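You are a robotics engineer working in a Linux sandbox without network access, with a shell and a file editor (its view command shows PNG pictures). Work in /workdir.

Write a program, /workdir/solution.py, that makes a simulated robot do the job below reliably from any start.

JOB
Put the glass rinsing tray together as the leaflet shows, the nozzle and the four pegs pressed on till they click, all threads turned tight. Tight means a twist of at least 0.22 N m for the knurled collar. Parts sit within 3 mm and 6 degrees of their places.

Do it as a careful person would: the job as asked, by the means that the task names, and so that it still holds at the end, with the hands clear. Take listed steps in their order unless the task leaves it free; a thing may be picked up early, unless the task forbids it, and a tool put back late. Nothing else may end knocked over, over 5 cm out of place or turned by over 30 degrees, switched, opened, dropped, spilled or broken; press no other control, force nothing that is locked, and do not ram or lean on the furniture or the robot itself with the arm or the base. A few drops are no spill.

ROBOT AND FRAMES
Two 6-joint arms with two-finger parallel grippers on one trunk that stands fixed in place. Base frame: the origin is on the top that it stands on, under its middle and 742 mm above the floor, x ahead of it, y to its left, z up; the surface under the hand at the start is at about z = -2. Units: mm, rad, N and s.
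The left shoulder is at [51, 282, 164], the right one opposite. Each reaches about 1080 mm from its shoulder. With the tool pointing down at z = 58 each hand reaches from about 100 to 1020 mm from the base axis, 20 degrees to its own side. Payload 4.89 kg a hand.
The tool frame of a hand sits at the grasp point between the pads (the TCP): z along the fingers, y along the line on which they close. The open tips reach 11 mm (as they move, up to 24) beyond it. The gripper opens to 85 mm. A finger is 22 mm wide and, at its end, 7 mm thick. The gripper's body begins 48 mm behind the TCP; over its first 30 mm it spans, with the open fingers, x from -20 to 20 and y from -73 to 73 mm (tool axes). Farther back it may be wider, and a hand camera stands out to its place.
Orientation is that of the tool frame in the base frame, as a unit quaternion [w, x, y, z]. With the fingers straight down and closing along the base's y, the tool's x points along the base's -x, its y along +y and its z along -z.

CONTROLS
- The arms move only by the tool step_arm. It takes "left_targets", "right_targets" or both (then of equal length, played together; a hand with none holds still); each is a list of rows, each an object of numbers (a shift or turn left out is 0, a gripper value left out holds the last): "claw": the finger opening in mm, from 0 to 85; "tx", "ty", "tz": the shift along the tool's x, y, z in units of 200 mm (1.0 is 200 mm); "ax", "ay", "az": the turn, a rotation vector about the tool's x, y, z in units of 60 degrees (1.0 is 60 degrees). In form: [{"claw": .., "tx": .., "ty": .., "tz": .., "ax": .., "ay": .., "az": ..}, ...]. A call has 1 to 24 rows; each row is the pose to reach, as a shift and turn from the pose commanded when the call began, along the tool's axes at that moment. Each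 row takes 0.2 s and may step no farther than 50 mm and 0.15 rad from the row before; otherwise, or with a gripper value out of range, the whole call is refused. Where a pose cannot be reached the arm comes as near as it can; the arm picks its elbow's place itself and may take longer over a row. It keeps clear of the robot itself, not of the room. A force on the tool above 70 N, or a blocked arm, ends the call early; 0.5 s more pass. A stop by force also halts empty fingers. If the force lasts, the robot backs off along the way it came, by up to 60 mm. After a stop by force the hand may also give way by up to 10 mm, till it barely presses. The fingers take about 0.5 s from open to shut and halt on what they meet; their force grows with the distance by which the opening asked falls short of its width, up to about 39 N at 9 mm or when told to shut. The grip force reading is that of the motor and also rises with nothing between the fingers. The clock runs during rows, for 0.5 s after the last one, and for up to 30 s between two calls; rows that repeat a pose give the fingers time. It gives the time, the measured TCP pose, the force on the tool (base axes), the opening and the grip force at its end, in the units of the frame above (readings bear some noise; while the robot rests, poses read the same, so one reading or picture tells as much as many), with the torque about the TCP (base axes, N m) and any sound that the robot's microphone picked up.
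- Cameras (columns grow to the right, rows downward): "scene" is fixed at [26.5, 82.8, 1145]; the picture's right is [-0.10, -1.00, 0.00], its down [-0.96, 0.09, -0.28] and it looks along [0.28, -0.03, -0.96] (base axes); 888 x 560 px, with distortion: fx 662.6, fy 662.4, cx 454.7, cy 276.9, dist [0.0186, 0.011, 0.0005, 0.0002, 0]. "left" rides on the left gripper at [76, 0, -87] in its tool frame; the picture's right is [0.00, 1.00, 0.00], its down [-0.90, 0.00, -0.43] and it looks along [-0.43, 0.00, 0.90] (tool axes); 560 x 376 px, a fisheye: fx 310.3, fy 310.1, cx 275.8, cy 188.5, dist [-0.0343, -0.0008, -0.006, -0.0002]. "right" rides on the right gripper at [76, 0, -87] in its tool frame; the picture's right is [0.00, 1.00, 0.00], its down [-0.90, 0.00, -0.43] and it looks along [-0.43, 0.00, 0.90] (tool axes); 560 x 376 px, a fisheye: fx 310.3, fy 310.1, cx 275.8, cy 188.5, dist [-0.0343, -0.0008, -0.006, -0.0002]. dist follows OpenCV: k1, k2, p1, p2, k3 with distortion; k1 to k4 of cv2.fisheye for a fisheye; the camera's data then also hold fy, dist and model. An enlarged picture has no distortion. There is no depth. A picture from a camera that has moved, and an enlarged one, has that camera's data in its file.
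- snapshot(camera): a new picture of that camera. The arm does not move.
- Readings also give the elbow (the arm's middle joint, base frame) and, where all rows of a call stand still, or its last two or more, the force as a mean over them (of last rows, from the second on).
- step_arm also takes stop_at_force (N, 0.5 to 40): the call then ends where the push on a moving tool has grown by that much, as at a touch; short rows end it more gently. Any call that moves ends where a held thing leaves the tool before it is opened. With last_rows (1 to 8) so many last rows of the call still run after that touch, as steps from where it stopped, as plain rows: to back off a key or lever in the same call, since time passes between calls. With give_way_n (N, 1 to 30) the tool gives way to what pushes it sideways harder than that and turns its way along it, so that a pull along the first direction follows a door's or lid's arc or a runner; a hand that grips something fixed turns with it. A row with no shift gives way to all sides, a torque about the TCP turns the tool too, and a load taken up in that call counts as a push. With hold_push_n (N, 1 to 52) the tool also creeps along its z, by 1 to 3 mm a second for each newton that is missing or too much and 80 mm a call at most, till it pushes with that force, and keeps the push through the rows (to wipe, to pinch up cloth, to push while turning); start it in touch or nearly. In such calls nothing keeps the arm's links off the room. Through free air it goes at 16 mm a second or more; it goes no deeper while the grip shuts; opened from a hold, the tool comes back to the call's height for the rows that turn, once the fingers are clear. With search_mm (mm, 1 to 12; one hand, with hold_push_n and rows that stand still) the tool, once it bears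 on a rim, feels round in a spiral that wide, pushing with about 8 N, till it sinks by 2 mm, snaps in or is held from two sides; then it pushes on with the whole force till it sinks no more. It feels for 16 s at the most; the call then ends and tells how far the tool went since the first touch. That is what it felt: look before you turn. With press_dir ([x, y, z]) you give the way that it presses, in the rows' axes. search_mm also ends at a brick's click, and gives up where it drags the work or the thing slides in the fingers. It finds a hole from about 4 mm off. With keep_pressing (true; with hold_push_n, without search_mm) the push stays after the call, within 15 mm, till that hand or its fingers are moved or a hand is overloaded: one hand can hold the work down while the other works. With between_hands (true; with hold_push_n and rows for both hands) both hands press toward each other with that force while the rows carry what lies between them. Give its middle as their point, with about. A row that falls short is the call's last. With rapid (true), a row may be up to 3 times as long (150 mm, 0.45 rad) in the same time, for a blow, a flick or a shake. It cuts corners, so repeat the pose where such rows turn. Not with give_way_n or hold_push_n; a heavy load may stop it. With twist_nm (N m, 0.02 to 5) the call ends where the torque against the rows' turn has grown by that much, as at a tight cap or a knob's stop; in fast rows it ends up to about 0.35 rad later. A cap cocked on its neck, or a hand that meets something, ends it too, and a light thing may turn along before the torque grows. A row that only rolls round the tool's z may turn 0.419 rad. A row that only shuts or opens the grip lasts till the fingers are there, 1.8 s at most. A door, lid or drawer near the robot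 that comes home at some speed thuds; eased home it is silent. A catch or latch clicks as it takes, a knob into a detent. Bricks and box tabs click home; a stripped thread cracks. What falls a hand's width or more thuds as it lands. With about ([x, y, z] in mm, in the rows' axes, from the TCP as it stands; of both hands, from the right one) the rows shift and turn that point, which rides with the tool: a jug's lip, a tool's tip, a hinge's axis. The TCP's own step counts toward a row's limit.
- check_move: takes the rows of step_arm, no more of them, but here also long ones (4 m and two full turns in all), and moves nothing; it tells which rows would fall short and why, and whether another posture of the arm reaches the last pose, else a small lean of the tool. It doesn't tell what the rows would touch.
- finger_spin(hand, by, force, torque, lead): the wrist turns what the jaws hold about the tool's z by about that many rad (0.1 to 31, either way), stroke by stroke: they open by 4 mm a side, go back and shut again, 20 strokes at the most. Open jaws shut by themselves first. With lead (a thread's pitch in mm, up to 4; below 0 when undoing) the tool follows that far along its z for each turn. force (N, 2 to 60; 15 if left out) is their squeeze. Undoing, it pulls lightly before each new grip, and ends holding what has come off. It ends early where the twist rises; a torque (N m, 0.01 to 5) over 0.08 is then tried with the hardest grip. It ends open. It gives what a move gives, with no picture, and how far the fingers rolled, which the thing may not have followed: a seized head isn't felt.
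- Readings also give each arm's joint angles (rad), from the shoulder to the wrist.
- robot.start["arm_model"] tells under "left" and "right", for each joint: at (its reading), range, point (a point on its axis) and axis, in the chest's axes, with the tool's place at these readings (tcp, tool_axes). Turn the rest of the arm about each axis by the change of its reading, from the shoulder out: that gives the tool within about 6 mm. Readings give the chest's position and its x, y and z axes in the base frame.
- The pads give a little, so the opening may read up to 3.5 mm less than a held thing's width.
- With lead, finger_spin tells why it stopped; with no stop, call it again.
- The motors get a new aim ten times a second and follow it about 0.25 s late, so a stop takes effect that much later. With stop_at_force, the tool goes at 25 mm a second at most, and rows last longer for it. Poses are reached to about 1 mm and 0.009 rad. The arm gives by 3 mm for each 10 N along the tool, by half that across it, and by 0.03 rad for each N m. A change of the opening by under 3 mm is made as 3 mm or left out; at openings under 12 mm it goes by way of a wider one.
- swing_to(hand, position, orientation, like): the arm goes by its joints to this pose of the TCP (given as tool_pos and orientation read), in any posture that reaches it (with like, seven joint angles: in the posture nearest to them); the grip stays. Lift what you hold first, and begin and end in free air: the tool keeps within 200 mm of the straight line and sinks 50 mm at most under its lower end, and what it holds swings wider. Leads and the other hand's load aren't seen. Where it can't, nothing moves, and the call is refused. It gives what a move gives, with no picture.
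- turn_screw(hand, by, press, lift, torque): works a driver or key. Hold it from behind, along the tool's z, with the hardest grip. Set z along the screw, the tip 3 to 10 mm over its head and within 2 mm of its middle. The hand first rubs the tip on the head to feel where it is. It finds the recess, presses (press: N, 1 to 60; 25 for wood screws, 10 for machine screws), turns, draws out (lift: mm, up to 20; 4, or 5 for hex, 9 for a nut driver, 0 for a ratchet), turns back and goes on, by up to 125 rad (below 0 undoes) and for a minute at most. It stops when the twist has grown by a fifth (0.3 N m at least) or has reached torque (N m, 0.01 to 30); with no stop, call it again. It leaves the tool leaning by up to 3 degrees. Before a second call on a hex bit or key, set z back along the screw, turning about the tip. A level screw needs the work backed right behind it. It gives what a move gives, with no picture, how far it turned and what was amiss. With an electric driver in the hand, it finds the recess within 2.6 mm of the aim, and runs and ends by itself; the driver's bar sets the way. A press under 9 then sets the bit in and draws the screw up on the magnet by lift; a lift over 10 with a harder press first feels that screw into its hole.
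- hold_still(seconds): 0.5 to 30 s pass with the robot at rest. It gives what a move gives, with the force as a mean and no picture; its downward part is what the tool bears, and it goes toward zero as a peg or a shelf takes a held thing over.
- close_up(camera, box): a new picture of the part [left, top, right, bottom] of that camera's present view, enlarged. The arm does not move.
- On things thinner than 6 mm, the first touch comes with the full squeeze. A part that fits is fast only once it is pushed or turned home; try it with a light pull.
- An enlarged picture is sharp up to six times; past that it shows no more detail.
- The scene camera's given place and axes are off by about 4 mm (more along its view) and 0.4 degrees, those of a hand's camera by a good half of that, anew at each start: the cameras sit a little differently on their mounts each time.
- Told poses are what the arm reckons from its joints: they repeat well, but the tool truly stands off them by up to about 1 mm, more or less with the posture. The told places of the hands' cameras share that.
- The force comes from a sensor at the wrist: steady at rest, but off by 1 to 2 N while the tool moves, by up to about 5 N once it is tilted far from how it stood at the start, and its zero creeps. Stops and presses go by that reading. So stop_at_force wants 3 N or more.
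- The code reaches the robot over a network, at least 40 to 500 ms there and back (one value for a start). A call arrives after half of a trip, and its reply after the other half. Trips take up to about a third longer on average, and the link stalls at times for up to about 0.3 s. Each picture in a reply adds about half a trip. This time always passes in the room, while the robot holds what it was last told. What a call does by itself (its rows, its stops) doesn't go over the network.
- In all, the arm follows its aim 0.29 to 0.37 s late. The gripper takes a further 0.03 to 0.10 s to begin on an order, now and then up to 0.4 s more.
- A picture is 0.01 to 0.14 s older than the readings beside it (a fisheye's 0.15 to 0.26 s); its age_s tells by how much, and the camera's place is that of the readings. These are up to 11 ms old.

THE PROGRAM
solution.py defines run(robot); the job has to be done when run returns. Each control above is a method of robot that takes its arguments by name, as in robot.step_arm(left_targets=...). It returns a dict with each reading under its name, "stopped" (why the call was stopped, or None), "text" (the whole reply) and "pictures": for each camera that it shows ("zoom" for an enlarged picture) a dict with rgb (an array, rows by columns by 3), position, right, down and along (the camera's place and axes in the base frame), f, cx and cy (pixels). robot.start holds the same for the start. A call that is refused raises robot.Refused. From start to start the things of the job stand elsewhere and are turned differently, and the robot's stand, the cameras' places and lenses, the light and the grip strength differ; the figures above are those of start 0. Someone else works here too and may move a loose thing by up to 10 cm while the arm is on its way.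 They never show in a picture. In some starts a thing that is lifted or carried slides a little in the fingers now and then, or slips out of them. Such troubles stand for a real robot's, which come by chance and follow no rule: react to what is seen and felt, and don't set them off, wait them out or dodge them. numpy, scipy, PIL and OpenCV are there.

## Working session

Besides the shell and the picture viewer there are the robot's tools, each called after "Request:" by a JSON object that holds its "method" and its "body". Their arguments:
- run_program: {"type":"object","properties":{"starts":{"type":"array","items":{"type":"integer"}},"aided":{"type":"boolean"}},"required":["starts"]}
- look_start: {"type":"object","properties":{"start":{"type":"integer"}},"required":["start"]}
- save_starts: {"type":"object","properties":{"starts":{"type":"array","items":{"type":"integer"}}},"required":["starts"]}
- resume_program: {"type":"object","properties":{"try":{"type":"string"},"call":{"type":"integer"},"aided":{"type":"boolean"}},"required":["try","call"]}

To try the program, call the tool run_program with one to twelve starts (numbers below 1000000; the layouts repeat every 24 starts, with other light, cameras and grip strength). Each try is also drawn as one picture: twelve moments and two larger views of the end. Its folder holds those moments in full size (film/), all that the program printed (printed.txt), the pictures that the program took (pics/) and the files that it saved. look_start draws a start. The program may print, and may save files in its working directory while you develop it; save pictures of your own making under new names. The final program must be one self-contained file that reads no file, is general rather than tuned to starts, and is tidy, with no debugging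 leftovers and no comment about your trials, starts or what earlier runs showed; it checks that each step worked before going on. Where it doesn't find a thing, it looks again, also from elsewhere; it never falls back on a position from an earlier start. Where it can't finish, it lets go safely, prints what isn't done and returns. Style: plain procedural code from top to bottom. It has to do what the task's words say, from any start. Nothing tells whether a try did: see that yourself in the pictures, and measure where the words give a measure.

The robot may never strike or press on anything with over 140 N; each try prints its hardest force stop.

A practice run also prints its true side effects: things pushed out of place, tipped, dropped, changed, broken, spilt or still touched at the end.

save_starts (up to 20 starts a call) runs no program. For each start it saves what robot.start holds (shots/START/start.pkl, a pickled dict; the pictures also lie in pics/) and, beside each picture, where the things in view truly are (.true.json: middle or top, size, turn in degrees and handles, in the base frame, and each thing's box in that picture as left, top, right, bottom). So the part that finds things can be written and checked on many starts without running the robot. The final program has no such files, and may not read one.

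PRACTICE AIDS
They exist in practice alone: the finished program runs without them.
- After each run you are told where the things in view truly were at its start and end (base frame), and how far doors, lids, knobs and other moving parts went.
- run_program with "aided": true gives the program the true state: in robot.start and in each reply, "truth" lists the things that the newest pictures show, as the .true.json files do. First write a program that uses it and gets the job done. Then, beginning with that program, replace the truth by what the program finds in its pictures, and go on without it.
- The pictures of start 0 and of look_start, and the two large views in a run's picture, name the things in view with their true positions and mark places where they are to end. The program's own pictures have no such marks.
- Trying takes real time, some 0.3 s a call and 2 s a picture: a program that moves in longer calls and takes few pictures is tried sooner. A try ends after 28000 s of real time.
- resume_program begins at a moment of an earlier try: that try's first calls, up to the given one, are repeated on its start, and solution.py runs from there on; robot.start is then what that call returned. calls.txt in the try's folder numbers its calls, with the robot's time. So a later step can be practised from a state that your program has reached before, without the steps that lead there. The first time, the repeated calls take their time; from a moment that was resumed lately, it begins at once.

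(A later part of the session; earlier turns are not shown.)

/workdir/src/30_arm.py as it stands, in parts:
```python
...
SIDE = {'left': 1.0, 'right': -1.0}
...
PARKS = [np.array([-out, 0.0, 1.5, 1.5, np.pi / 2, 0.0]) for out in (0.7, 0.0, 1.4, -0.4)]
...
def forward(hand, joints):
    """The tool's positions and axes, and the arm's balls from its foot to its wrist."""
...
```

```bash
cd /workdir && cat src/05_debug.py src/10_shapes.py src/20_vision.py
```

```text
import pickle as _pk, time as _tm, os as _os  #D
_LOG = {'n': 0, 'v': 0, 't0': _tm.time()}  #D
def _fmt(a):  #D
    import numpy as np  #D
    if isinstance(a, tuple) and len(a) == 2 and getattr(a[1], 'shape', 0) == (3, 3):  #D
        return '%s ax%s yaw%.1f' % (np.round(a[0], 2).tolist(), np.round(a[1][:, 2], 3).tolist(), np.degrees(np.arctan2(a[1][1, 0], a[1][0, 0])))  #D
    if isinstance(a, (np.ndarray, float, np.floating)):  #D
        return str(np.round(a, 2).tolist())  #D
    return str(a)  #D
def log(*a):  #D
    open('log.txt', 'a').write('[%d v%d %ds] ' % (_LOG['n'], _LOG['v'], _tm.time() - _LOG['t0']) + ' '.join(_fmt(x) for x in a) + '\n')  #D
def log_call(job, control, arguments, reply):  #D
    _LOG['n'] += 1  #D
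    known = ('clock', 'left_', 'right_', 'chest', 'left joints allow', 'right joints allow')  #D
    extra = [l for l in reply['text'].split('\n') if not l.startswith(known) and 'times; it has' not in l]  #D
    h = arguments.get('hand') or ('left' if 'left_targets' in arguments else 'right' if 'right_targets' in arguments else None)  #D
    if h:  #D
        log('   .', control, h, len(arguments.get(h + '_targets', [])), {k: v for k, v in arguments.items() if 'targets' not in k and k != 'hand'} or '', reply.get(h + '_tool_pos'), 'F', reply.get(h + '_force'), 'T', reply.get(h + '_torque'), 'w', reply.get(h + '_gripper_width'), reply.get(h + '_finger_force'))  #D
    if extra or reply['stopped']:  #D
        log('   !', reply['stopped'], '|', ' ; '.join(extra))  #D
def log_view(job, view):  #D
    _LOG['v'] += 1  #D
    import cv2  #D
    v = dict(view, rgb=cv2.imencode('.jpg', view['rgb'], [cv2.IMWRITE_JPEG_QUALITY, 97, cv2.IMWRITE_JPEG_SAMPLING_FACTOR, cv2.IMWRITE_JPEG_SAMPLING_FACTOR_444])[1], truth=job['now'].get('truth'), n=_LOG['n'], table=job['table'], mount=camera_in_tool(job, view['hand']))  #D
    _pk.dump(v, open('views.pkl', 'ab'))  #D
"""Assembles the glass rinsing tray: stem, strainer, seal, collar, star, nozzle, two grids, four pegs.

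Lengths are in mm. A pose is a pair (position, axes); a thing's origin is the middle of its foot, z along its axis.
"""
import cv2
import numpy as np
from scipy.optimize import least_squares
from scipy.spatial.transform import Rotation

X, Y, Z = np.eye(3)
RANDOM = np.random.default_rng(0)


# ---------------------------------------------------------------- geometry

def turn(vector):
    return Rotation.from_rotvec(vector).as_matrix()


def turn_of(axes):
    return Rotation.from_matrix(axes).as_rotvec()


def length(v):
    return np.sqrt(np.sum(np.square(v), axis=-1))


def unit(v):
    return v / np.maximum(length(v), 1e-9)[..., None]


def heading(v):
    return np.arctan2(v[1], v[0])


def upright(x, y, z, yaw=0.0):
    return np.array([x, y, z], float), turn(Z * yaw)


def compose(a, b):
    return a[0] + a[1] @ b[0], a[1] @ b[1]


def invert(a):
    return -a[1].T @ a[0], a[1].T


def shifted(pose, shift):
    return pose[0] + shift, pose[1]


def to_base(pose, points):
    return points @ pose[1].T + pose[0]


def to_local(pose, points):
    return (points - pose[0]) @ pose[1]


# ---------------------------------------------------------------- shapes of the things

def block(x, y, z0, z1, half_x=0.0, half_y=0.0, radius=0.0):
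    """An upright box whose outline is widened by radius; with no halves it is a cylinder."""
    return [x, y, (z0 + z1) / 2, half_x, half_y, (z1 - z0) / 2, radius]


def block_distance(points, blocks):
    """Signed distance of each point from the nearest of the blocks."""
    d = np.abs(points[..., None, :] - blocks[:, :3]) - blocks[:, 3:6]
    dx, dy, dz = d[..., 0], d[..., 1], d[..., 2]
    flat = np.hypot(np.maximum(dx, 0), np.maximum(dy, 0)) + np.minimum(np.maximum(dx, dy), 0) - blocks[:, 6]
    return (np.hypot(np.maximum(flat, 0), np.maximum(dz, 0)) + np.minimum(np.maximum(flat, dz), 0)).min(-1)


def ring(z, radius, x=0.0, y=0.0, count=36):
    """Points of a level circle, each with its tangent."""
    a = np.linspace(0, 2 * np.pi, count, endpoint=False)
    return np.stack([x + radius * np.cos(a), y + radius * np.sin(a), z + 0 * a, -np.sin(a), np.cos(a), 0 * a], 1)


def line(a, b, count):
    a, b = np.array(a, float), np.array(b, float)
    return np.hstack([np.linspace(a, b, count), np.tile(unit(b - a), (count, 1))])


def rectangle(z, half_x, half_y, corner, count):
    x, y = half_x - corner, half_y - corner
    return np.vstack([line((-x, s * half_y, z), (x, s * half_y, z), count) for s in (-1, 1)]
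                     + [line((s * half_x, -y, z), (s * half_x, y, z), count) for s in (-1, 1)])


def flank(z0, r0, z1, r1, count, x=0.0, y=0.0):
    """Sections (x, y, z, radius, slope) of a turned surface, whose outline depends on the view."""
    return np.linspace([x, y, z0, r0, (r1 - r0) / (z1 - z0)], [x, y, z1, r1, (r1 - r0) / (z1 - z0)], count)


def shape(blocks, edges, flanks=()):
    blocks = np.array(blocks, float)
    height = (blocks[:, 2] + blocks[:, 5]).max()
    radius = (length(np.abs(blocks[:, :2]) + blocks[:, 3:5]) + blocks[:, 6]).max()
    return dict(blocks=blocks, edges=np.vstack(edges), flanks=np.vstack([np.zeros((0, 5)), *flanks]),
                height=height, radius=radius, size=np.hypot(radius, height / 2))


BOSS_X, DRAIN_X, GRID_X, POST_Y = 95.0, -16.0, (-108.0, -16.0), 48.0
POSTS = [(x, y) for x in GRID_X for y in (-POST_Y, POST_Y)]
GRID_HOLES = [(11.0 * i, 11.0 * j) for i in (-3, -2, 2, 3) for j in range(-6, 7)]

SHAPES = {
    'pan': shape(
        [block(0, 0, 0, 12, 160, 80), block(BOSS_X, 0, 0, 31, radius=15), block(DRAIN_X, 0, 0, 15, radius=20)]
        + [block(0, y, 0, 38, 160, 1.5) for y in (-78.5, 78.5)] + [block(x, 0, 0, 38, 1.5, 80) for x in (-158.5, 158.5)]
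        + [block(x, y, 0, 55, radius=4) for x, y in POSTS],
        [ring(32, 15, BOSS_X), ring(32, 8, BOSS_X), ring(30.5, 6.5, BOSS_X), ring(16, 15.7, DRAIN_X),
         ring(17, 17.3, DRAIN_X), ring(16.5, 20, DRAIN_X), rectangle(38, 159.5, 79.5, 12, 20)]
        + [ring(55, 1.5, x, y, 12) for x, y in POSTS],
        [flank(42, 4, 50, 4, 5, x, y) for x, y in POSTS]),
    'stem': shape(
        [block(0, 0, 0, 48, radius=6), block(0, 0, 0, 73, radius=4)],
        [ring(73, 2, count=16), ring(49, 5, count=16), ring(48, 6, count=16)],
        [flank(20, 6, 47, 6, 14), flank(51, 4, 69, 4, 10)]),
    'holder': shape([block(0, 0, 0, 22, 25, 25)], [rectangle(22, 24.7, 24.7, 2, 12)]),
    'strainer': shape(
        [block(0, 0, 0, 8, radius=15), block(0, 0, 0, 21, radius=6)],
        [ring(8, 15, count=48), ring(8, 6, count=20), ring(20, 6, count=20), ring(21, 5, count=20)],
        [flank(10, 6, 19, 6, 5)]),
    'seal': shape(
        [block(0, 0, 0, 8.3, radius=13)],
        [ring(0.8, 13), ring(8.2, 13), ring(8, 6.7)], [flank(2, 13, 7, 13, 3)]),
    'collar': shape([block(0, 0, 0, 25, radius=21)], [ring(25, 19.8, count=60), ring(25, 6.7)]),
    'star': shape(
        [block(0, 0, 0, 9, radius=48), block(0, 0, 0, 14, radius=12)],
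        [ring(9, 47.3, count=48), ring(9, 41.7, count=48), ring(14, 11.4), ring(14, 4.4, count=24)]),
    'nozzle': shape(
        [block(0, 0, 0, 17, radius=9), block(0, 0, 0, 21, radius=6.5)],
        [ring(21, 6.5), ring(0.4, 9), ring(17, 9)], [flank(2, 9, 16, 9, 7)]),
    'grid': shape(
        [block(0, 0, 0, 28, 44, 74), block(0, 0, 0, 46, 3, 18)],
        [rectangle(28, 44, 74, 3, 16), ring(28, 5, 0, -POST_Y, 24), ring(28, 5, 0, POST_Y, 24)]
        + [ring(28, 2.6, x, y, 6) for x, y in GRID_HOLES]),
    'peg': shape(
        [block(0, 0, 0, 17, radius=12), block(0, 0, 0, 42, radius=9.4), block(0, 0, 0, 65, radius=8),
         block(0, 0, 0, 71, radius=5.5)],
        [ring(0.6, 12), ring(16.4, 12), ring(69, 5.5, count=20)],
        [flank(2, 12, 15, 12, 8), flank(19, 10.4, 62, 7.9, 22), flank(65, 7.3, 68, 5.9, 3)]),
}


# ---------------------------------------------------------------- fitting shapes to pictures
# A view is an enlarged picture with its camera's pose; its axes are right, down and along.

def project(view, points):
    q = to_local(view['pose'], points)
    return q[..., :2] / np.maximum(q[..., 2:], 1.0) * view['f'] + view['centre']


def on_level(view, pixels, z):
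    """Where the rays through these pixels meet the height z."""
    eye, axes = view['pose']
    flat = (np.asarray(pixels, float) - view['centre']) / view['f']
    rays = np.concatenate([flat, np.ones_like(flat[..., :1])], -1) @ axes.T
    return eye + rays * (z - eye[2]) / np.minimum(rays[..., 2:], -1e-3)


def in_picture(view, pixels, border=5):
    return np.all((pixels > border) & (pixels < np.array(view['rgb'].shape[1::-1]) - 1 - border), -1)


def sample(image, pixels):
    return cv2.remap(image, pixels.astype(np.float32), None, cv2.INTER_LINEAR)


def edge_field(rgb):
    """For each pixel, the cosine and sine of twice its edge's direction, weighted from 0 (grain) to 1 (clear edge)."""
    logs = cv2.GaussianBlur(np.log(rgb.astype(np.float32) + 14), (0, 0), 0.9)
    gx, gy = cv2.Sobel(logs, cv2.CV_32F, 1, 0), cv2.Sobel(logs, cv2.CV_32F, 0, 1)
    xx, yy, xy = (gx * gx).sum(2), (gy * gy).sum(2), (gx * gy).sum(2)
    power = xx + yy
    grain = 6 * np.median(power[power > 0]) + 0.01 if power.any() else 1.0
    return np.dstack([xx - yy, 2 * xy]) / (power + np.float32(grain))[..., None]


def outline(view, kind, pose, screens):
    """The thing's edge points (own frame) that the view can show, and their normals in the picture.

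    screens lists what else may hide them, as (pose, blocks).
    """
    form = SHAPES[kind]
    eye = to_local(pose, view['pose'][0])
    middle, radius, slope = form['flanks'][:, :3], form['flanks'][:, 3], form['flanks'][:, 4]
    to_eye = eye - middle
    cosine = (radius + slope * to_eye[:, 2]) / np.maximum(length(to_eye[:, :2]), 1e-6)
    rows = [form['edges']]
    for side in (-1, 1):
        a = np.arctan2(to_eye[:, 1], to_eye[:, 0]) + side * np.arccos(np.clip(cosine, -1, 1))
        out = np.stack([np.cos(a), np.sin(a), 0 * a], 1)
        rows.append(np.hstack([middle + out * radius[:, None], Z + out * slope[:, None]])[np.abs(cosine) < 0.6])
    rows = np.vstack(rows)
    points = to_base(pose, rows[:, :3])
    pixels = project(view, points)
    along = unit(project(view, to_base(pose, rows[:, :3] + 0.01 * rows[:, 3:])) - pixels)
    shown = in_picture(view, pixels)
    sight = points[:, None] + unit(view['pose'][0] - points)[:, None] * np.geomspace(1.5, 110, 26)[:, None]
    for place, blocks in [(pose, form['blocks']), *screens]:
        shown[shown] = block_distance(to_local(place, sight[shown]), blocks).min(1, initial=0) > -0.7
    return rows[shown, :3], along[shown] @ [[0, -1], [1, 0]]


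def nudged(pose, pivot, step):
    """The pose after a shift step[:3] and a turn step[3:] about the pivot."""
    spin = turn(step[3:])
    return pivot + spin @ (pose[0] - pivot) + step[:3], spin @ pose[1]


def pixel_slopes(view, pose, pivot, points):
    """The points' pixels, and how they move with each of the six ways of nudging the pose."""
    pixels = project(view, to_base(pose, points))
    moved = [project(view, to_base(nudged(pose, pivot, step), points)) for step in 1e-4 * np.eye(6)]
    return pixels, (np.stack(moved, -1) - pixels[..., None]) / 1e-4


def nearest_edges(view, pixels, normals):
    """For each pixel, how far along its normal the picture's edge lies, and whether there is one."""
    steps = np.arange(-3.5, 3.6, 0.5)
    profile = sample(view['smooth'], pixels[:, None] + normals[:, None] * steps[:, None])
    slope = length(profile[:, 2:] - profile[:, :-2])
    left, mid, right = slope[:, :-2], slope[:, 1:-1], slope[:, 2:]
    merit = np.where((mid >= left) & (mid > right), np.sqrt(mid) * np.exp(-steps[2:-2] ** 2 / 4), 0)
    at = np.arange(len(pixels)), merit.argmax(1)
    bend = np.maximum(2 * mid[at] - left[at] - right[at], 1e-6)
    offset = steps[2:-2][at[1]] + np.clip(0.25 * (right[at] - left[at]) / bend, -0.25, 0.25)
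    field = sample(view['field'], (pixels + normals * offset[:, None])[None])[0]
    return offset, (merit[at] > 0) & ((field * doubled(normals)).sum(1) > 0.25)


def doubled(normals):
    return np.stack([normals[:, 0] ** 2 - normals[:, 1] ** 2, 2 * normals[:, 0] * normals[:, 1]], 1)


def fit(view, kind, pose, spread, screens=()):
    """Moves the pose until the thing's edges lie on the picture's; gives it and the share of edges that were found.

    spread is how unsure the pose is: three shifts and three turns in the axes that the poses are given in.
    """
    if 'field' not in view:
        view['field'] = edge_field(view['rgb'])
        view['smooth'] = cv2.GaussianBlur(view['rgb'].astype(np.float32), (0, 0), 0.8)
    screens = [*screens, *view['screens']]
    spread = np.array(spread, float)
    pivot = to_base(pose, Z * SHAPES[kind]['height'] / 2)
    points, normals = outline(view, kind, pose, screens)
    if len(points) < 20:
        return pose, 0.0
    pixels, slopes = pixel_slopes(view, pose, pivot, points)
    blur = np.sqrt(np.square(slopes * spread).sum((1, 2)).mean()) / 5
    best, scale = np.zeros((1, 6)), 1.0
    while scale * blur > 0.25:
        tries = np.vstack([best, best[np.arange(600) % len(best)] + RANDOM.normal(size=(600, 6)) * spread * scale])
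        field = cv2.GaussianBlur(view['field'], (0, 0), min(max(scale * blur, 0.6), 10))
        merit = (sample(field, pixels + np.moveaxis(slopes @ tries.T, 2, 0)) * doubled(normals)).sum((1, 2))
        best, scale = tries[np.argsort(-merit)[:12]], scale * 0.55
    step = best[0]
    points, normals = outline(view, kind, nudged(pose, pivot, step), screens)
    if len(points) < 20:
        return pose, 0.0
    for _ in range(6):
        pixels, slopes = pixel_slopes(view, nudged(pose, pivot, step), pivot + step[:3], points)
        offset, found = nearest_edges(view, pixels, normals)
        weight = found / (1 + (offset / 0.7) ** 2)
        a = np.einsum('ni,nij->nj', normals, slopes) * spread
        pull = a.T @ (weight * offset) - step / np.maximum(spread, 1e-9)
        step = step + spread * np.linalg.solve(a.T @ (a * weight[:, None]) + np.eye(6), pull)
    slack = max(1.0, 0.2 * view['f'] / length(pivot - view['pose'][0]))
    view['last'] = (pixels, normals, offset, found, points)  #D
    return nudged(pose, pivot, step), float(np.sum(found & (np.abs(offset) < slack)) / max(len(points), 40))
```

```bash
cd /workdir && cat src/30_arm.py src/40_move.py
```

```text
# ---------------------------------------------------------------- the arms
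# Joints are rows of six angles. The arms and hands are covered with balls (x, y, z, radius) to keep them clear.

SIDE = {'left': 1.0, 'right': -1.0}
OTHER = {'left': 'right', 'right': 'left'}
SHOULDER = np.array([60.0, 420.0, 164.0])
UPPER_ARM, FOREARM, WRIST_SIDE, WRIST_LINK, TOOL_LENGTH = 425.0, 392.0, 134.0, 100.0, 242.0
JOINT_LOW = np.array([-2.4, -1.3, 0.3, -1.0, 0.3, -2.9])
JOINT_HIGH = np.array([2.4, 1.8, 2.78, 4.6, 2.84, 2.9])
CAMERA_PLACE = np.array([76.0, 0.0, -87.0])
CAMERA_AXES = np.array([[0, 1, 0], [-0.90264, 0, -0.43040], [-0.43040, 0, 0.90264]]).T
WIDE_OPEN = 85.0
PARKS = [np.array([-out, 0.0, 1.5, 1.5, np.pi / 2, 0.0]) for out in (0.7, 0.0, 1.4, -0.4)]


def hand_axes(yaw, lean):
    """Fingers down, closing along the turned y; a lean above 0 tips the wrist away from the camera's side."""
    return turn(Z * yaw) @ np.diag([-1.0, 1.0, -1.0]) @ turn(Y * lean)


def tip_reach(opening):
    """How far the finger tips stand beyond the TCP."""
    return np.sqrt(57.5 ** 2 - (opening / 2 - 5.5) ** 2) - 33.0


def forward(hand, joints):
    """The tool's positions and axes, and the arm's balls from its foot to its wrist."""
    s, q = SIDE[hand], np.atleast_2d(joints).T[..., None]
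    ahead, inward = np.cos(q[0]) * X - s * np.sin(q[0]) * Y, -np.sin(q[0]) * X - s * np.cos(q[0]) * Y
    shoulder = SHOULDER * [1, s, 1] + 0 * ahead
    upper = UPPER_ARM * (np.sin(q[1]) * ahead + np.cos(q[1]) * Z)
    fore = FOREARM * (np.sin(q[1] + q[2]) * ahead + np.cos(q[1] + q[2]) * Z)
    elbow, wrist, pitch = shoulder + upper, shoulder + upper + fore, q[1] + q[2] - q[3]
    link = np.cos(pitch) * ahead - np.sin(pitch) * Z
    z = np.cos(q[4]) * inward - np.sin(q[4]) * (np.sin(pitch) * ahead + np.cos(pitch) * Z)
    x = s * np.sin(q[5]) * np.cross(z, link) - np.cos(q[5]) * link
    balls = ([(shoulder - 130 * Z, 82), (shoulder - 60 * Z, 68)] + [(shoulder + d * inward, 72) for d in (0, 70, 138)]
             + [(shoulder + 138 * inward + t * upper, r) for t, r in ((.18, 64), (.34, 54), (.5, 54), (.66, 54), (.82, 64))]
             + [(elbow + d * inward, 72) for d in (138, 70, 7)]
             + [(elbow + 7 * inward + t * fore, 47) for t in (.2, .33, .46, .6, .73, .86)]
             + [(wrist + d * inward, 50) for d in (-5, 45, 90, WRIST_SIDE)]
             + [(wrist + WRIST_SIDE * inward + 50 * link, 47)])
    return (wrist + WRIST_SIDE * inward + WRIST_LINK * link + TOOL_LENGTH * z, np.stack([x, np.cross(z, x), z], -1),
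            np.stack([np.hstack([centre, r + 0 * q[0]]) for centre, r in balls], 1))


def inverse(hand, poses):
    """The joints for each pose, elbow up; a row of NaN where it is out of reach."""
    s = SIDE[hand]
    position, axes = np.array([p[0] for p in poses]), np.array([p[1] for p in poses])
    x, z = axes[..., 0], axes[..., 2]
    w = position - TOOL_LENGTH * z - SHOULDER * [1, s, 1]
    with np.errstate(invalid='ignore', divide='ignore'):
        q0 = -s * heading(w.T) - np.arcsin(WRIST_SIDE / length(w[:, :2]))
        c, n = np.cos(q0)[:, None], np.sin(q0)[:, None]
        ahead, inward = c * X - s * n * Y, -n * X - s * c * Y
        q4 = np.arccos((z * inward).sum(1))
        pitch = np.arctan2(-(z * ahead).sum(1), -z[:, 2])
        link = np.cos(pitch)[:, None] * ahead - np.sin(pitch)[:, None] * Z
        w = w - WRIST_SIDE * inward - WRIST_LINK * link
        q2 = np.arccos((length(w) ** 2 - UPPER_ARM ** 2 - FOREARM ** 2) / (2 * UPPER_ARM * FOREARM))
        q1 = np.arctan2((w * ahead).sum(1), w[:, 2]) - np.arctan2(FOREARM * np.sin(q2), UPPER_ARM + FOREARM * np.cos(q2))
        q5 = np.arctan2(s * (x * np.cross(z, link)).sum(1), -(x * link).sum(1))
    joints = np.stack([q0, q1, q2, q1 + q2 - pitch, q4, q5], 1)
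    joints[~np.all((joints > JOINT_LOW) & (joints < JOINT_HIGH), 1)] = np.nan
    return joints


def hand_balls(opening):
    """In the tool's frame: first the wrist (3), then the gripper's body and camera (6), then the fingers."""
    tip, y = tip_reach(opening), opening / 2
    finger = np.array([(0, 40 + opening / 7, -70, 24), (0, y / 2 + 32, tip / 2 - 59, 21)]
                      + [(x, y + 14, tip - 48, 16) for x in (-5, 5)]
                      + [(x, y + 6, tip - d, 8) for x in (-5, 5) for d in (19, 29)]
                      + [(x, y + 3.5, tip - d, 4) for x in (-7.5, 0, 7.5) for d in (4, 11)])
    body = [(0, 0, z, 44) for z in (-275, -240, -200, -160, -125)]
    return np.vstack([body, [(0, 0, -70, 26), (81, 0, -99, 24), (55, 0, -118, 14), (-43, 0, -105, 22)],
                      finger, finger * [1, -1, 1, 1]])


def finger_blocks(opening):
    """The fingers in the tool's frame, for what they hide from the camera."""
    tip = tip_reach(opening)
    return np.array([block(0, s * (opening / 2 + out), tip - back, tip - front, half_x, half_y) for s in (-1, 1)
                     for out, back, front, half_x, half_y in ((3.5, 38, -1.5, 12.5, 5), (8, 38, 10, 12.5, 6),
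                                                              (16, 90, 36, 20, 18))])


def load_balls(kind, pose):
    """Balls that fill a carried thing's outline, given its pose in the tool's frame."""
    balls = []
    for x, y, z, half_x, half_y, half_z, radius in SHAPES[kind]['blocks']:
        r = min(half_z, half_x + radius, 12.0)
        rim = rectangle(0, half_x - r, half_y - r, 0, 5) if half_x else ring(0, radius - r, count=int(radius - r) // 2 + 1)
        balls += [np.c_[to_base(pose, rim[:, :3] + [x, y, level]), np.full(len(rim), r)]
                  for level in np.linspace(z - half_z + r, z + half_z - r, int(np.ceil(half_z / r)))]
    return np.vstack(balls)


def robot_balls(hand, joints, in_tool):
    """The arm's balls and those that ride on the tool, in the base frame, for each row of joints."""
    position, axes, arm = forward(hand, joints)
    centres = position[:, None] + in_tool[:, :3] @ np.swapaxes(axes, 1, 2)
    return arm, np.concatenate([centres, 0 * centres[..., :1] + in_tool[:, 3:]], -1)


def gap_between(a, b):
    return (length(a[:, :, None, :3] - b[:, None, :, :3]) - a[:, :, None, 3] - b[:, None, :, 3]).min((1, 2))


def gap_to_obstacles(balls, obstacles):
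    """The least gap for each row of balls, 100 at the most. An obstacle is (pose, blocks)."""
    gaps = np.full(balls.shape[:2], 100.0)
    for pose, blocks in obstacles:
        local = to_local(pose, balls[..., :3])
        extent = blocks[:, 3:6] + blocks[:, 6:] * [1, 1, 0]
        outside = np.maximum((blocks[:, :3] - extent).min(0) - local, local - (blocks[:, :3] + extent).max(0))
        near = outside.max(-1) - balls[..., 3] < 40
        if near.any():
            gaps[near] = np.minimum(gaps[near], block_distance(local[near], blocks) - balls[near][:, 3])
    return gaps.min(1)


def clearance(hand, joints, in_tool, obstacles, other_joints=None):
    """For each row of joints, the room to spare toward the obstacles, the arm itself and the other arm."""
    gaps = np.full(len(joints), -1000.0)
    reached = ~np.isnan(joints[:, 0])
    if reached.any():
        arm, tool = robot_balls(hand, joints[reached], in_tool)
        whole = np.concatenate([arm[:, 5:] + [0, 0, 0, 8], tool], 1)
        parts = [gap_to_obstacles(whole, obstacles),
                 gap_between(np.concatenate([arm[:, 18:], tool], 1), arm[:, :9]) - 10,
                 gap_between(tool[:, 4:], arm[:, 13:20]) - 5]
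        if other_joints is not None:
            other = np.concatenate(robot_balls(OTHER[hand], other_joints, hand_balls(WIDE_OPEN)), 1)
            parts.append(gap_between(whole, other[:, other[0, :, 3] > 7]) - 15)
        gaps[reached] = np.min(parts, 0)
    return gaps


def joint_path(hand, corners, step=20.0):
    """Joints along straight legs from corner to corner, so fine that no part of the arm goes much over step."""
    path = [corners[0][None]]
    for a, b in zip(corners, corners[1:]):
        balls = np.concatenate(robot_balls(hand, np.linspace(a, b, 6), hand_balls(WIDE_OPEN)), 1)
        count = int(np.ceil(5 * length(np.diff(balls, axis=0)).max() / step)) + 1
        path.append(np.linspace(a, b, count + 1)[1:])
    return np.vstack(path)


def plan_path(hand, start, goal, in_tool, obstacles, other_joints):
    """A clear way from start to goal, directly or over one or two other postures; None if there is none."""
    ends = clearance(hand, np.array([start, goal]), in_tool, obstacles, other_joints)
    position, axes, _ = forward(hand, [start, goal])
    above = [inverse(hand, [(p + Z * rise, a) for rise in (50, 120, 200)]) for p, a in zip(position, axes)]
    routes = [[]] + [[a, b] for a, b in zip(*above)]
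    for scatter in (60, 150, 300):
        poses = [(position.mean(0) + RANDOM.normal(size=3) * scatter + Z * scatter,
                  hand_axes(RANDOM.uniform(-np.pi, np.pi), 0)) for _ in range(30)]
        vias = inverse(hand, poses)
        vias[:20, 5] = (start[5] + goal[5]) / 2
        vias = vias[clearance(hand, vias, in_tool, obstacles, other_joints) > 15]
        vias = sorted(vias, key=lambda via: length(via - start) + length(via - goal))
        routes += [[via] for via in vias] + [[above[0][1], via, above[1][1]] for via in vias]
    for route in routes:
        path = joint_path(hand, [start, *(via for via in route if not np.isnan(via[0])), goal])
        ramp = 2.0 * np.arange(len(path)) - 3
        needed = np.minimum(12, np.minimum(ends[0] + ramp, ends[1] + ramp[::-1]))
        if np.all(clearance(hand, path, in_tool, obstacles, other_joints) >= needed):
            return path
    return None


# ---------------------------------------------------------------- moving
# job holds all that is known: the robot, its last readings, the things, the room, and what a hand carries.
# A step that doesn't work raises RuntimeError; the caller lets go, looks again and tries anew.

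CAMERA_POST = [(upright(0, 0, 0), np.array([block(0, 0, -20, 70, radius=66), block(-25, 0, 60, 130, 115, 32)])),
               ((100 * Z, turn(Y * -0.23)), np.array([block(0, 0, 0, 1200, radius=28)]))]


def call(job, control, **arguments):
    reply = getattr(job['robot'], control)(**arguments)
    job['now'] = {**job['now'], **reply}
    log_call(job, control, arguments, reply)  #D
    return reply


def joints_of(job, hand):
    return np.delete(job['now'][hand + '_joint angles'], 2)


def tool_pose(job, hand):
    quaternion = np.roll(job['now'][hand + '_orientation'], -1)
    return np.array(job['now'][hand + '_tool_pos'], float), Rotation.from_quat(quaternion).as_matrix()


def opening_of(job, hand):
    return float(np.clip(job['now'][hand + '_gripper_width'], 0, WIDE_OPEN))


def level(z):
    return upright(0, 0, z), np.array([block(0, 0, -500, 0, 3000, 3000)])


def obstacles_of(job, without=(), floor=0.0):
    """The room, the table (raised by floor) and all things but the named ones and the one that is carried."""
    skipped = [id(thing) for thing in without]
    return [level(job['table'] + floor), *CAMERA_POST, *job['room']] + [
        (thing['pose'], SHAPES[thing['kind']]['blocks']) for thing in job['things']
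        if thing['pose'] is not None and not thing['hand'] and id(thing) not in skipped]


def carried_by(job, hand):
    return next((thing for thing in job['things'] if thing['hand'] == hand), None)


def rows_to(job, hand, poses):
    back = invert(tool_pose(job, hand))
    steps = [compose(back, pose) for pose in poses]
    return [dict(zip(('tx', 'ty', 'tz', 'ax', 'ay', 'az'), np.r_[shift / 200, turn_of(axes) * 3 / np.pi].tolist()))
            for shift, axes in steps]


def follow(job, hand, poses, **options):
    """Takes the tool through the poses; tells whether it went through all without a stop."""
    for first in range(0, len(poses), 20):
        rows = rows_to(job, hand, poses[first:first + 20])
        if call(job, 'step_arm', **{hand + '_targets': rows}, **options)['stopped']:
            return False
    return True


def move(job, hand, goal, step=30.0, **options):
    """Goes straight to the pose, by step mm a row."""
    position, axes = tool_pose(job, hand)
    shift, spin = goal[0] - position, turn_of(goal[1] @ axes.T)
    count = int(max(length(shift) / step, length(spin) / 0.12)) + 1
    poses = [(position + shift * t, turn(spin * t) @ axes) for t in np.arange(1, count + 1) / count]
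    return follow(job, hand, poses, **options)


def set_opening(job, hand, opening):
    call(job, 'step_arm', **{hand + '_targets': [{'claw': float(opening)}] * 3})
    return opening_of(job, hand)


def travel(job, hand, goal):
    """Takes the arm to these joints, round all that is known to be in the way."""
    if np.isnan(goal[0]):
        raise RuntimeError('the pose is out of reach')
    in_tool, load = hand_balls(opening_of(job, hand)), carried_by(job, hand)
    if load:
        in_tool = np.vstack([in_tool, load_balls(load['kind'], load['hold'])])
    path = plan_path(hand, joints_of(job, hand), goal, in_tool, obstacles_of(job, floor=40), joints_of(job, OTHER[hand]))
    if path is None:
        raise RuntimeError('there is no clear way for the arm')
    fine = list(zip(*forward(hand, joint_path(hand, path[[0, -1]] if len(path) < 3 else path, 8.0))[:2]))
    poses = [tool_pose(job, hand)]
    for pose, following in zip(fine, fine[1:]):
        if length(following[0] - poses[-1][0]) > 44 or length(turn_of(following[1] @ poses[-1][1].T)) > 0.13:
            poses.append(pose)
    if not follow(job, hand, poses[1:] + fine[-1:]) or length(tool_pose(job, hand)[0] - fine[-1][0]) > 5:
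        raise RuntimeError('the arm stopped on its way: %s' % job['now']['stopped'])


def park(job, hand, joints=PARKS[0]):
    if length((joints_of(job, hand) - joints)[:5]) > 0.05:
        travel(job, hand, joints)


# ---------------------------------------------------------------- taking pictures

def camera_in_tool(job, hand):
    """The hand camera's pose in the tool's frame, as calibrated."""
    error = job['camera_error'][hand]
    return np.mean(job['told_mounts'][hand], 0) + error[:3], turn(error[3:]) @ CAMERA_AXES


def corrected(told, error):
    """A hand camera's pose from the told one and from how it sits on its mount (shift and turn, in the tool's axes)."""
    tool = told[1] @ CAMERA_AXES.T
    return told[0] + tool @ error[:3], tool @ turn(error[3:]) @ CAMERA_AXES


def look(job, hand, middle, radius):
    """An enlarged picture, by that hand's camera, of what lies within the radius of the point."""
    tool = tool_pose(job, hand)
    lens = job['robot'].start['pictures'][hand]
    q = to_local(compose(tool, (CAMERA_PLACE, CAMERA_AXES)), middle)
    flat = (q[:2] + radius * np.array([[-1, 0], [1, 0], [0, -1], [0, 1]])) / max(q[2], 20.0)
    matrix = np.array([[lens['f'], 0, lens['cx']], [0, lens['fy'], lens['cy']], [0, 0, 1]])
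    pixels = cv2.fisheye.distortPoints(flat[None], matrix, np.array(lens['dist'], float))[0]
    size = np.array(lens['rgb'].shape[1::-1])
    low = np.clip(pixels.min(0), 0, size - 50)
    picture = call(job, 'close_up', camera=hand, box=np.r_[low, np.clip(pixels.max(0), low + 50, size)].tolist())
    picture = picture['pictures']['zoom']
    axes = np.stack([picture['right'], picture['down'], picture['along']], 1)
    told = np.array(picture['position'], float), turn(turn_of(axes))
    job['told_mounts'][hand].append(to_local(tool, told[0]))
    view = dict(rgb=np.ascontiguousarray(picture['rgb']), f=picture['f'], centre=np.array([picture['cx'], picture['cy']]),
                hand=hand, told=told, pose=corrected(told, job['camera_error'][hand]),
                screens=[(tool, finger_blocks(opening_of(job, hand)))])
    log_view(job, view)  #D
    return view


def viewpoints(job, hand, target, distance, slants):
    """Clear postures from which the camera sees the target, as (joints, yaw, slant); a slant of 0 looks straight down."""
    aim = CAMERA_AXES @ unit(np.array([0, -0.14, 1]))
    ways = [(yaw, slant) for yaw in np.radians(np.arange(0, 360, 20)) for slant in slants]
    axes = [hand_axes(yaw, np.arcsin(-aim[0]) - slant) for yaw, slant in ways]
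    joints = inverse(hand, [(target - a @ (distance * aim + CAMERA_PLACE), a) for a in axes])
    in_tool, other = hand_balls(WIDE_OPEN), joints_of(job, OTHER[hand])
    clear = np.flatnonzero(clearance(hand, joints, in_tool, obstacles_of(job, floor=40), other) > 15)
    found = []
    for i in clear:
        sight = np.c_[target - np.outer(np.linspace(10, distance, 12), axes[i] @ aim), np.full(12, 15.0)][None]
        arms = np.concatenate([forward(hand, joints[i])[2], forward(OTHER[hand], other)[2]], 1)
        if gap_between(sight, arms) > 0 and gap_to_obstacles(sight, CAMERA_POST) > 0:
            found.append((joints[i], *ways[i]))
    return found


def look_from_above(job, hand, target, radius, variety=0.0):
    """Moves the camera over the target and looks; with variety, from a side picked by chance. None if it can't."""
    options = viewpoints(job, hand, target, 150 + 1.5 * radius, (-0.25, 0.0, 0.25, 0.5, 0.75))
    if not options:
        return None
    now = joints_of(job, hand)
    travel(job, hand, min(options, key=lambda o: 4 * abs(o[2] - 0.2) + length(o[0] - now) + variety * RANDOM.random())[0])
    call(job, 'hold_still', seconds=0.5)
    return look(job, hand, target, radius)
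```

```bash
cd /workdir && cat dev/build.py dev/load.py dev/mont.py dev/m_survey.py dev/cal1.py
```

```text
import glob,sys,re
mode=sys.argv[1]
files=sorted(glob.glob('/workdir/src/[0-8]*.py'))
main=sys.argv[2] if len(sys.argv)>2 else '/workdir/src/90_run.py'
t=''.join(open(f).read() for f in files+[main])
if mode=='final':
    t=''.join(l for l in t.splitlines(True) if not l.rstrip().endswith('#D'))
compile(t,'s','exec')
open('/workdir/solution.py','w').write(t)
print(len(t.splitlines()),'lines')
import glob,sys,pickle,json
sys.path.insert(0,'/workdir/dev')
for _f in sorted(glob.glob('/workdir/src/[0-8]*.py')):
    exec(compile(open(_f).read(),_f,'exec'))
def draw(view,sc=1,g=0.6):
    im=(255*(view['rgb'][:,:,::-1]/255.)**g).astype(np.uint8)
    im=cv2.resize(im,None,fx=sc,fy=sc,interpolation=cv2.INTER_CUBIC)
    if 'last' in view:
        px,n,o,f,_=view['last']
        for p,a,b in zip(px,o,f):
            cv2.circle(im,tuple((((p+.5)*sc-.5)*16).astype(int).tolist()),20,(0,255,0) if b and abs(a)<1 else ((0,255,255) if b else (255,0,255)),-1,cv2.LINE_AA,4)
    return im
def tile(ims,cols):
    h=max(i.shape[0] for i in ims); w=max(i.shape[1] for i in ims)
    M=np.zeros((-(-len(ims)//cols)*h,cols*w,3),np.uint8)
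    for k,i in enumerate(ims):
        r,c=divmod(k,cols); M[r*h:r*h+i.shape[0],c*w:c*w+i.shape[1]]=i
    return M
def views(run):
    out=[];f=open(run+'/views.pkl','rb')
    while True:
        try:v=pickle.load(f)
        except EOFError:break
        v['rgb']=cv2.imdecode(v['rgb'],1);out.append(v)
    return out
def log(*a): 
    if VERBOSE: print(' '.join(_fmt(x) for x in a))
VERBOSE=False
import cv2,sys,numpy as np
out=sys.argv[1]; cols=int(sys.argv[2]); sc=float(sys.argv[3]); fs=sys.argv[4:]
ims=[cv2.imread(f) for f in fs]
ims=[cv2.resize(i,None,fx=sc,fy=sc,interpolation=cv2.INTER_AREA if sc<1 else cv2.INTER_CUBIC) for i in ims]
h=max(i.shape[0] for i in ims); w=max(i.shape[1] for i in ims)
rows=(len(ims)+cols-1)//cols
M=np.zeros((rows*h,cols*w,3),np.uint8)
for k,i in enumerate(ims):
    r,c=divmod(k,cols); M[r*h:r*h+i.shape[0],c*w:c*w+i.shape[1]]=i
    cv2.putText(M,fs[k][-24:],(c*w+3,r*h+12),0,0.4,(0,255,255),1)
cv2.imwrite(out,M)
def run(robot):
    job = dict(robot=robot, now=robot.start, things=[], table=-5.0,
               room=[level(90), (upright(0, 0, 0), np.array([block(900, 0, 0, 275, 500, 2000), block(1100, 0, 0, 2000, 500, 2000)]))],
               camera_error={hand: np.zeros(6) for hand in SIDE}, told_mounts={hand: [] for hand in SIDE})
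    for hand in SIDE:
        pose = tool_pose(job, hand)
        move(job, hand, shifted(pose, Z * max(340 - pose[0][2], 1)))
    for hand in ('right','left'):
        park(job, hand)
    for hand, s in SIDE.items():
        for x, y in [(530,540),(330,560),(150,590),(230,400),(330,330),(540,330),(520,110),(330,130),(240,0),(130,130),(90,230)]:
            try:
                v=look_from_above(job, hand, np.array([x, s*y, 0.0]), 180)
                log('tile',x,s*y,v and v['pose'])
            except RuntimeError as e:
                print(x,s*y,e)
        park(job, hand)
    T=[t for t in robot.start['truth'] if t['name']=='rinser pan'][0]
    L=[t for t in robot.start['truth'] if t['name']=='leaflet'][0]
    job['room']=[level(70),(upright(*L['centre'][:2],0,np.radians(L['yaw'])),np.array([block(0,0,0,270,210,97)]))]
    c=np.array(T['centre'])
    for hand in SIDE:
        options=viewpoints(job,hand,c,290,(-0.3,0.1,0.55))
        axes=forward(hand,[o[0] for o in options])[1].reshape(-1,9)
        chosen=[0]
        while len(chosen)<7:
            chosen.append(int(length(axes[:,None]-axes[chosen]).min(1).argmax()))
        for q in sorted((options[i][0] for i in chosen),key=lambda q:q[5]):
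            try:
                travel(job,hand,q)
            except RuntimeError as e:
                print('cal',q.round(2),e)
            call(job, 'hold_still', seconds=0.5)
            look(job,hand,c,125)
        park(job,hand)
import numpy as np,cv2,pickle,sys,json
from scipy.spatial.transform import Rotation as Rot
from scipy.optimize import least_squares
sys.path.insert(0,'dev')
from kin import *
MOUNT={'left':np.array([75.0,-0.2,-86.35]),'right':np.array([75.9,-1.6,-88.55])}
Rn=np.array([[0,1,0],[-.9026,0,-.4304],[-.4304,0,.9026]]).T
def cam(p):
    R=np.stack([p['right'],p['down'],p['along']],1)
    return np.array(p['position'],float),Rot.from_matrix(R).as_matrix()
def proj(p,C,R,X):
    Y=(X-C)@R
    return Y[...,:2]/Y[...,2:]*p['f']+[p['cx'],p['cy']]
def rect(p,c,yaw,res=0.25,W=120,H=180):
    C,R=cam(p)
    xs,ys=np.meshgrid(np.arange(-W/2,W/2,res),np.arange(-H/2,H/2,res))
    Rz=Rot.from_euler('z',yaw,degrees=True).as_matrix()
    X=np.stack([xs,ys,0*xs],-1)@Rz.T+c
    uv=proj(p,C,R,X).astype(np.float32)
    return cv2.remap(p['rgb'],uv[...,0],uv[...,1],cv2.INTER_LINEAR),uv
holes=np.array([(i,j) for i in range(-3,4) for j in range(-6,7) if i!=0 and not(abs(i)==1 and abs(j) in(4,5))],float)
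if __name__=='__main__':
  for s in (11,23):
    D=pickle.load(open(f'runs/005_start{s}/cal.pkl','rb'))
    T=json.load(open(f'shots/{s}/pics/000_scene.true.json'))['things']
    g=min([t for t in T if t['name']=='drip grid'],key=lambda t:t['centre'][1])
    c=np.array(g['centre'])+[0,0,4.]
    obs=[];ims=[]
    for d in D:
        p=d['pic'];im,uv=rect(p,c,g['yaw'])
        L=np.log(cv2.GaussianBlur(im.astype(np.float32).mean(2),(0,0),1)+5)
        gx=cv2.Sobel(L,cv2.CV_32F,1,0);gy=cv2.Sobel(L,cv2.CV_32F,0,1)
        m=np.hypot(gx,gy)+0.15;gx/=m;gy/=m
        yy,xx=np.mgrid[-16:17,-16:17];rr=np.hypot(xx,yy)+1e-6;k=np.exp(-(rr-10.6)**2/2);k/=k.sum()
        sc=cv2.filter2D(gx,-1,k*xx/rr)+cv2.filter2D(gy,-1,k*yy/rr)
        hp=(holes*11/0.25+[240,360]).astype(int)
        best=max(((sc[hp[:,1]+b,hp[:,0]+a].mean(),a,b) for a in range(-20,21) for b in range(-20,21)))
        o=[]
        for hh,(x,y) in zip(holes,hp+best[1:]):
            w=sc[y-5:y+6,x-5:x+6]
            if w.max()<0.6: continue
            j,i=np.unravel_index(w.argmax(),w.shape);x+=i-5;y+=j-5
            dx=(sc[y,x-1]-sc[y,x+1])/(2*(sc[y,x-1]-2*sc[y,x]+sc[y,x+1]));dy=(sc[y-1,x]-sc[y+1,x])/(2*(sc[y-1,x]-2*sc[y,x]+sc[y+1,x]))
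            u=uv[y,x]+dx*(uv[y,x+1]-uv[y,x])+dy*(uv[y+1,x]-uv[y,x])
            o.append([*hh,*u])
        obs.append(np.array(o));ims.append(im)
    for h in SIDE:
        V=[(d,o) for d,o in zip(D,obs) if d['h']==h and len(o)>20]
        def model(x,d,o,e=np.zeros(6)):
            C,R=cam(d['pic']);Rt=R@Rn.T
            C=C+Rt@x[:3]+e[:3];R=Rot.from_rotvec(e[3:]).as_matrix()@R@Rot.from_rotvec(x[3:6]).as_matrix()
            X=np.c_[o[:,:2]*x[10],0*o[:,0]]@Rot.from_euler('z',x[9]).as_matrix().T+x[6:9]
            p=dict(d['pic']);p['f']*=1+x[11]
            return ((proj(p,C,R,X)-o[:,2:])/p['f']*np.linalg.norm(C-x[6:9]))
        for freef in (0,1):
            x0=np.r_[np.zeros(6),c,np.radians(g['yaw']),11,0]
            r=least_squares(lambda x:np.r_[np.concatenate([model(x,d,o).ravel() for d,o in V]),x[11]*(1 if freef else 1e6)],x0,loss='soft_l1',f_scale=0.2,x_scale='jac')
            x=r.x
            print(s,h,len(V),'dC',x[:3].round(2),'dR',np.degrees(x[3:6]).round(3),'pos',x[6:9].round(2),np.degrees(x[9]).round(2),'pitch',x[10].round(4),'f',x[11].round(5),'rms',r.fun.std().round(3),'true',g['centre'],g['foot_top_z'])
        for d,o in V:
            e=model(x,d,o)
            r2=least_squares(lambda e:model(x,d,o,e).ravel(),np.zeros(6),loss='soft_l1',f_scale=0.05)
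            C,R=cam(d['pic']);Rt=R@Rn.T
            q=np.delete(d['r'][h+'_joint angles'],2);pf,Rf=fk(h,q)
            print('   ',len(o),e.mean(0).round(2),e.std(0).round(2),r2.fun.std().round(3),'mount',(Rt.T@(C-d['r'][h+'_tool_pos'])).round(1),'fk',(pf-d['r'][h+'_tool_pos']).round(1),Rot.from_matrix(Rf.T@Rt).as_rotvec().round(4))
```

```bash
cd /workdir && nproc && free -g && for r in runs/008_*; do echo $r; cat $r/printed.txt | tail -3 | cut -c1-200; grep '!' $r/log.txt | cut -c1-400 | head -5; done; tail -5 runs/008_start29/log.txt | cut -c1-400; tail -5 runs/008_start35/log.txt | cut -c1-400
```

```text
2
               total        used        free      shared  buff/cache   available
Mem:               3           0           3           0           0           3
Swap:              0           0           0
runs/008_start24
runs/008_start25
runs/008_start26
runs/008_start27
runs/008_start28
runs/008_start29
  File "solution.py", line 566, in travel
    raise RuntimeError('the arm stopped on its way: %s' % job['now']['stopped'])
RuntimeError: the arm stopped on its way: None
runs/008_start30
runs/008_start31
runs/008_start32
runs/008_start33
[1 v0 0s]    ! None | head pan, tilt: [0.106, 1.133]
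[2 v0 1s]    ! None | head pan, tilt: [0.106, 1.133]
[3 v0 3s]    ! None | head pan, tilt: [0.106, 1.133]
[4 v0 6s]    ! None | head pan, tilt: [0.106, 1.133]
[5 v0 8s]    ! None | head pan, tilt: [0.106, 1.133]
runs/008_start34
runs/008_start35
  File "solution.py", line 566, in travel
    raise RuntimeError('the arm stopped on its way: %s' % job['now']['stopped'])
RuntimeError: the arm stopped on its way: None
[83 v25 103s]    . step_arm left 9  [307.6, -36.2, 182.8] F [0.7, -0.2, 0.7] T [-0.05, 0.01, 0.03] w 85.2 0.1
[86 v26 106s]    . step_arm left 9  [356.3, 49.0, 181.8] F [-0.5, 0.6, 0.9] T [-0.11, -0.18, 0.05] w 85.2 0.0
[89 v27 110s]    . step_arm left 15  [248.7, -7.5, 201.6] F [1.2, 0.2, 0.1] T [0.0, 0.17, 0.02] w 85.2 0.0
[92 v28 114s]    . step_arm left 9  [208.5, 134.2, 181.3] F [0.7, 0.3, -0.5] T [-0.03, 0.07, 0.0] w 85.2 0.1
[95 v29 119s]    . step_arm left 16  [519.6, 637.3, 371.6] F [0.8, -0.5, 0.1] T [0.07, 0.13, 0.01] w 85.2 0.0
[66 v20 77s]    . step_arm right 5  [97.2, -130.2, 316.0] F [0.0, 1.1, 1.2] T [-0.16, -0.01, 0.02] w 85.1 0.0
[68 v21 78s] tile 130 -130.0 [26.1, -131.6, 408.5] ax[0.381, 0.001, -0.925] yaw89.8
[69 v21 80s]    . step_arm right 3  [59.8, -218.7, 315.2] F [-0.3, 1.2, 1.4] T [-0.18, -0.05, 0.02] w 85.1 0.1
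[71 v22 82s] tile 90 -230.0 [-6.9, -196.9, 408.1] ax[0.354, -0.122, -0.927] yaw70.5
[72 v22 85s]    . step_arm right 18  [519.0, -638.1, 375.9] F [-0.6, 0.9, 0.6] T [-0.14, -0.08, 0.0] w 85.1 0.0
```

View /workdir/start0/pics/000_scene.png

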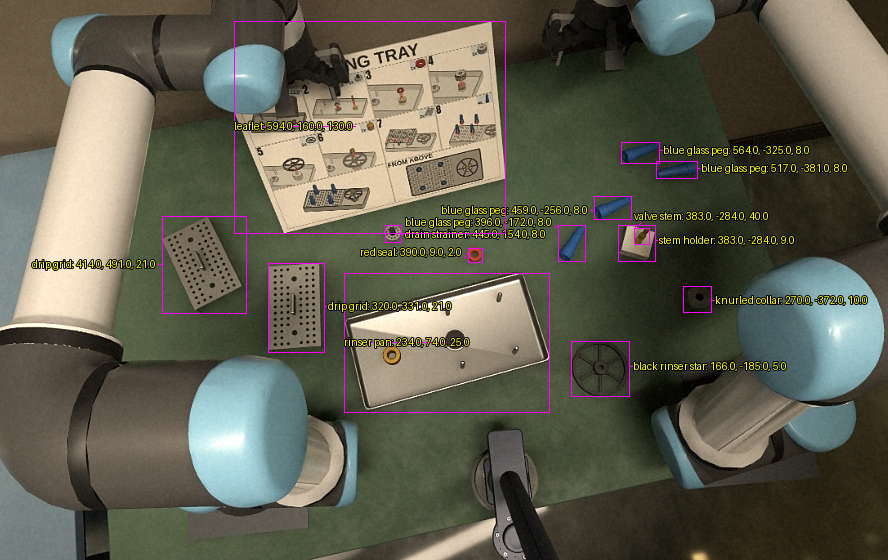

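```bash
cd /workdir && cat > /tmp/a.py <<'E'
exec(open('/workdir/dev/load.py').read())
for h in SIDE: print(forward(h,PARKS[0])[0])
E
python3 /tmp/a.py; grep -h '63[0-9]\.[0-9], 3' runs/008_*/log.txt | cut -c1-90 | awk '{print $6,$7,$8,$9,$10}' | sort | column -c 200; tail -3 runs/008_start29/calls.txt; head -c 1500 runs/008_start33/calls.txt
```

```text
[[521.87647778 633.83364964 374.72898305]]
[[ 521.87647778 -633.83364964  374.72898305]]
93 127.7 s hold_still
94 127.8 s close_up
95 132.2 s step_arm
1 1.0 s step_arm
2 2.3 s step_arm
3 4.7 s step_arm
4 9.5 s step_arm
5 11.3 s step_arm
6 12.6 s hold_still
7 12.9 s close_up
8 15.1 s step_arm
9 16.4 s hold_still
10 16.7 s close_up
11 19.7 s step_arm
12 21.1 s hold_still
13 21.4 s close_up
14 25.4 s step_arm
15 26.7 s hold_still
16 27.1 s close_up
17 29.4 s step_arm
18 30.7 s hold_still
19 31.1 s close_up
20 33.5 s step_arm
21 34.8 s hold_still
22 35.2 s close_up
23 37.5 s step_arm
24 38.8 s hold_still
25 39.1 s close_up
26 41.3 s step_arm
27 42.6 s hold_still
28 42.9 s close_up
29 44.9 s step_arm
30 46.2 s hold_still
31 46.5 s close_up
32 48.7 s step_arm
33 50.0 s hold_still
34 50.3 s close_up
35 52.2 s step_arm
36 53.6 s hold_still
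37 53.9 s close_up
38 58.8 s step_arm
39 60.6 s step_arm
40 61.9 s hold_still
41 62.2 s close_up
42 64.4 s step_arm
43 65.7 s hold_still
44 66.0 s close_up
45 69.1 s step_arm
46 70.5 s hold_still
47 70.8 s close_up
48 74.8 s step_arm
49 76.1 s hold_still
50 76.5 s close_up
51 78.8 s step_arm
52 80.1 s hold_still
53 80.5 s close_up
54 82.9 s step_arm
55 84.3 s hold_still
56 84.7 s close_up
57 87.0 s step_arm
58 88.3 s hold_still
59 88.7 s close_up
60 90.8 s step_arm
61 92.1 s hold_still
62 92.5 s close_up
63 94.4 s step_arm
64 95.8 s hold_still
65 96.1 s close_up
66 98.5 s step_arm
67 99.8 s hold_still
68 100.2 s close_up
69 101.9 s step_arm
70 103.3 s hold_still
71 103.6 s close_up
72 108.5 s step_arm
73 113.5 s step_arm
74 117.8 s step_arm
75 119.1 s hold_still
76 119.5 s close_up
77 122.6 s stebash: column: command not found
```

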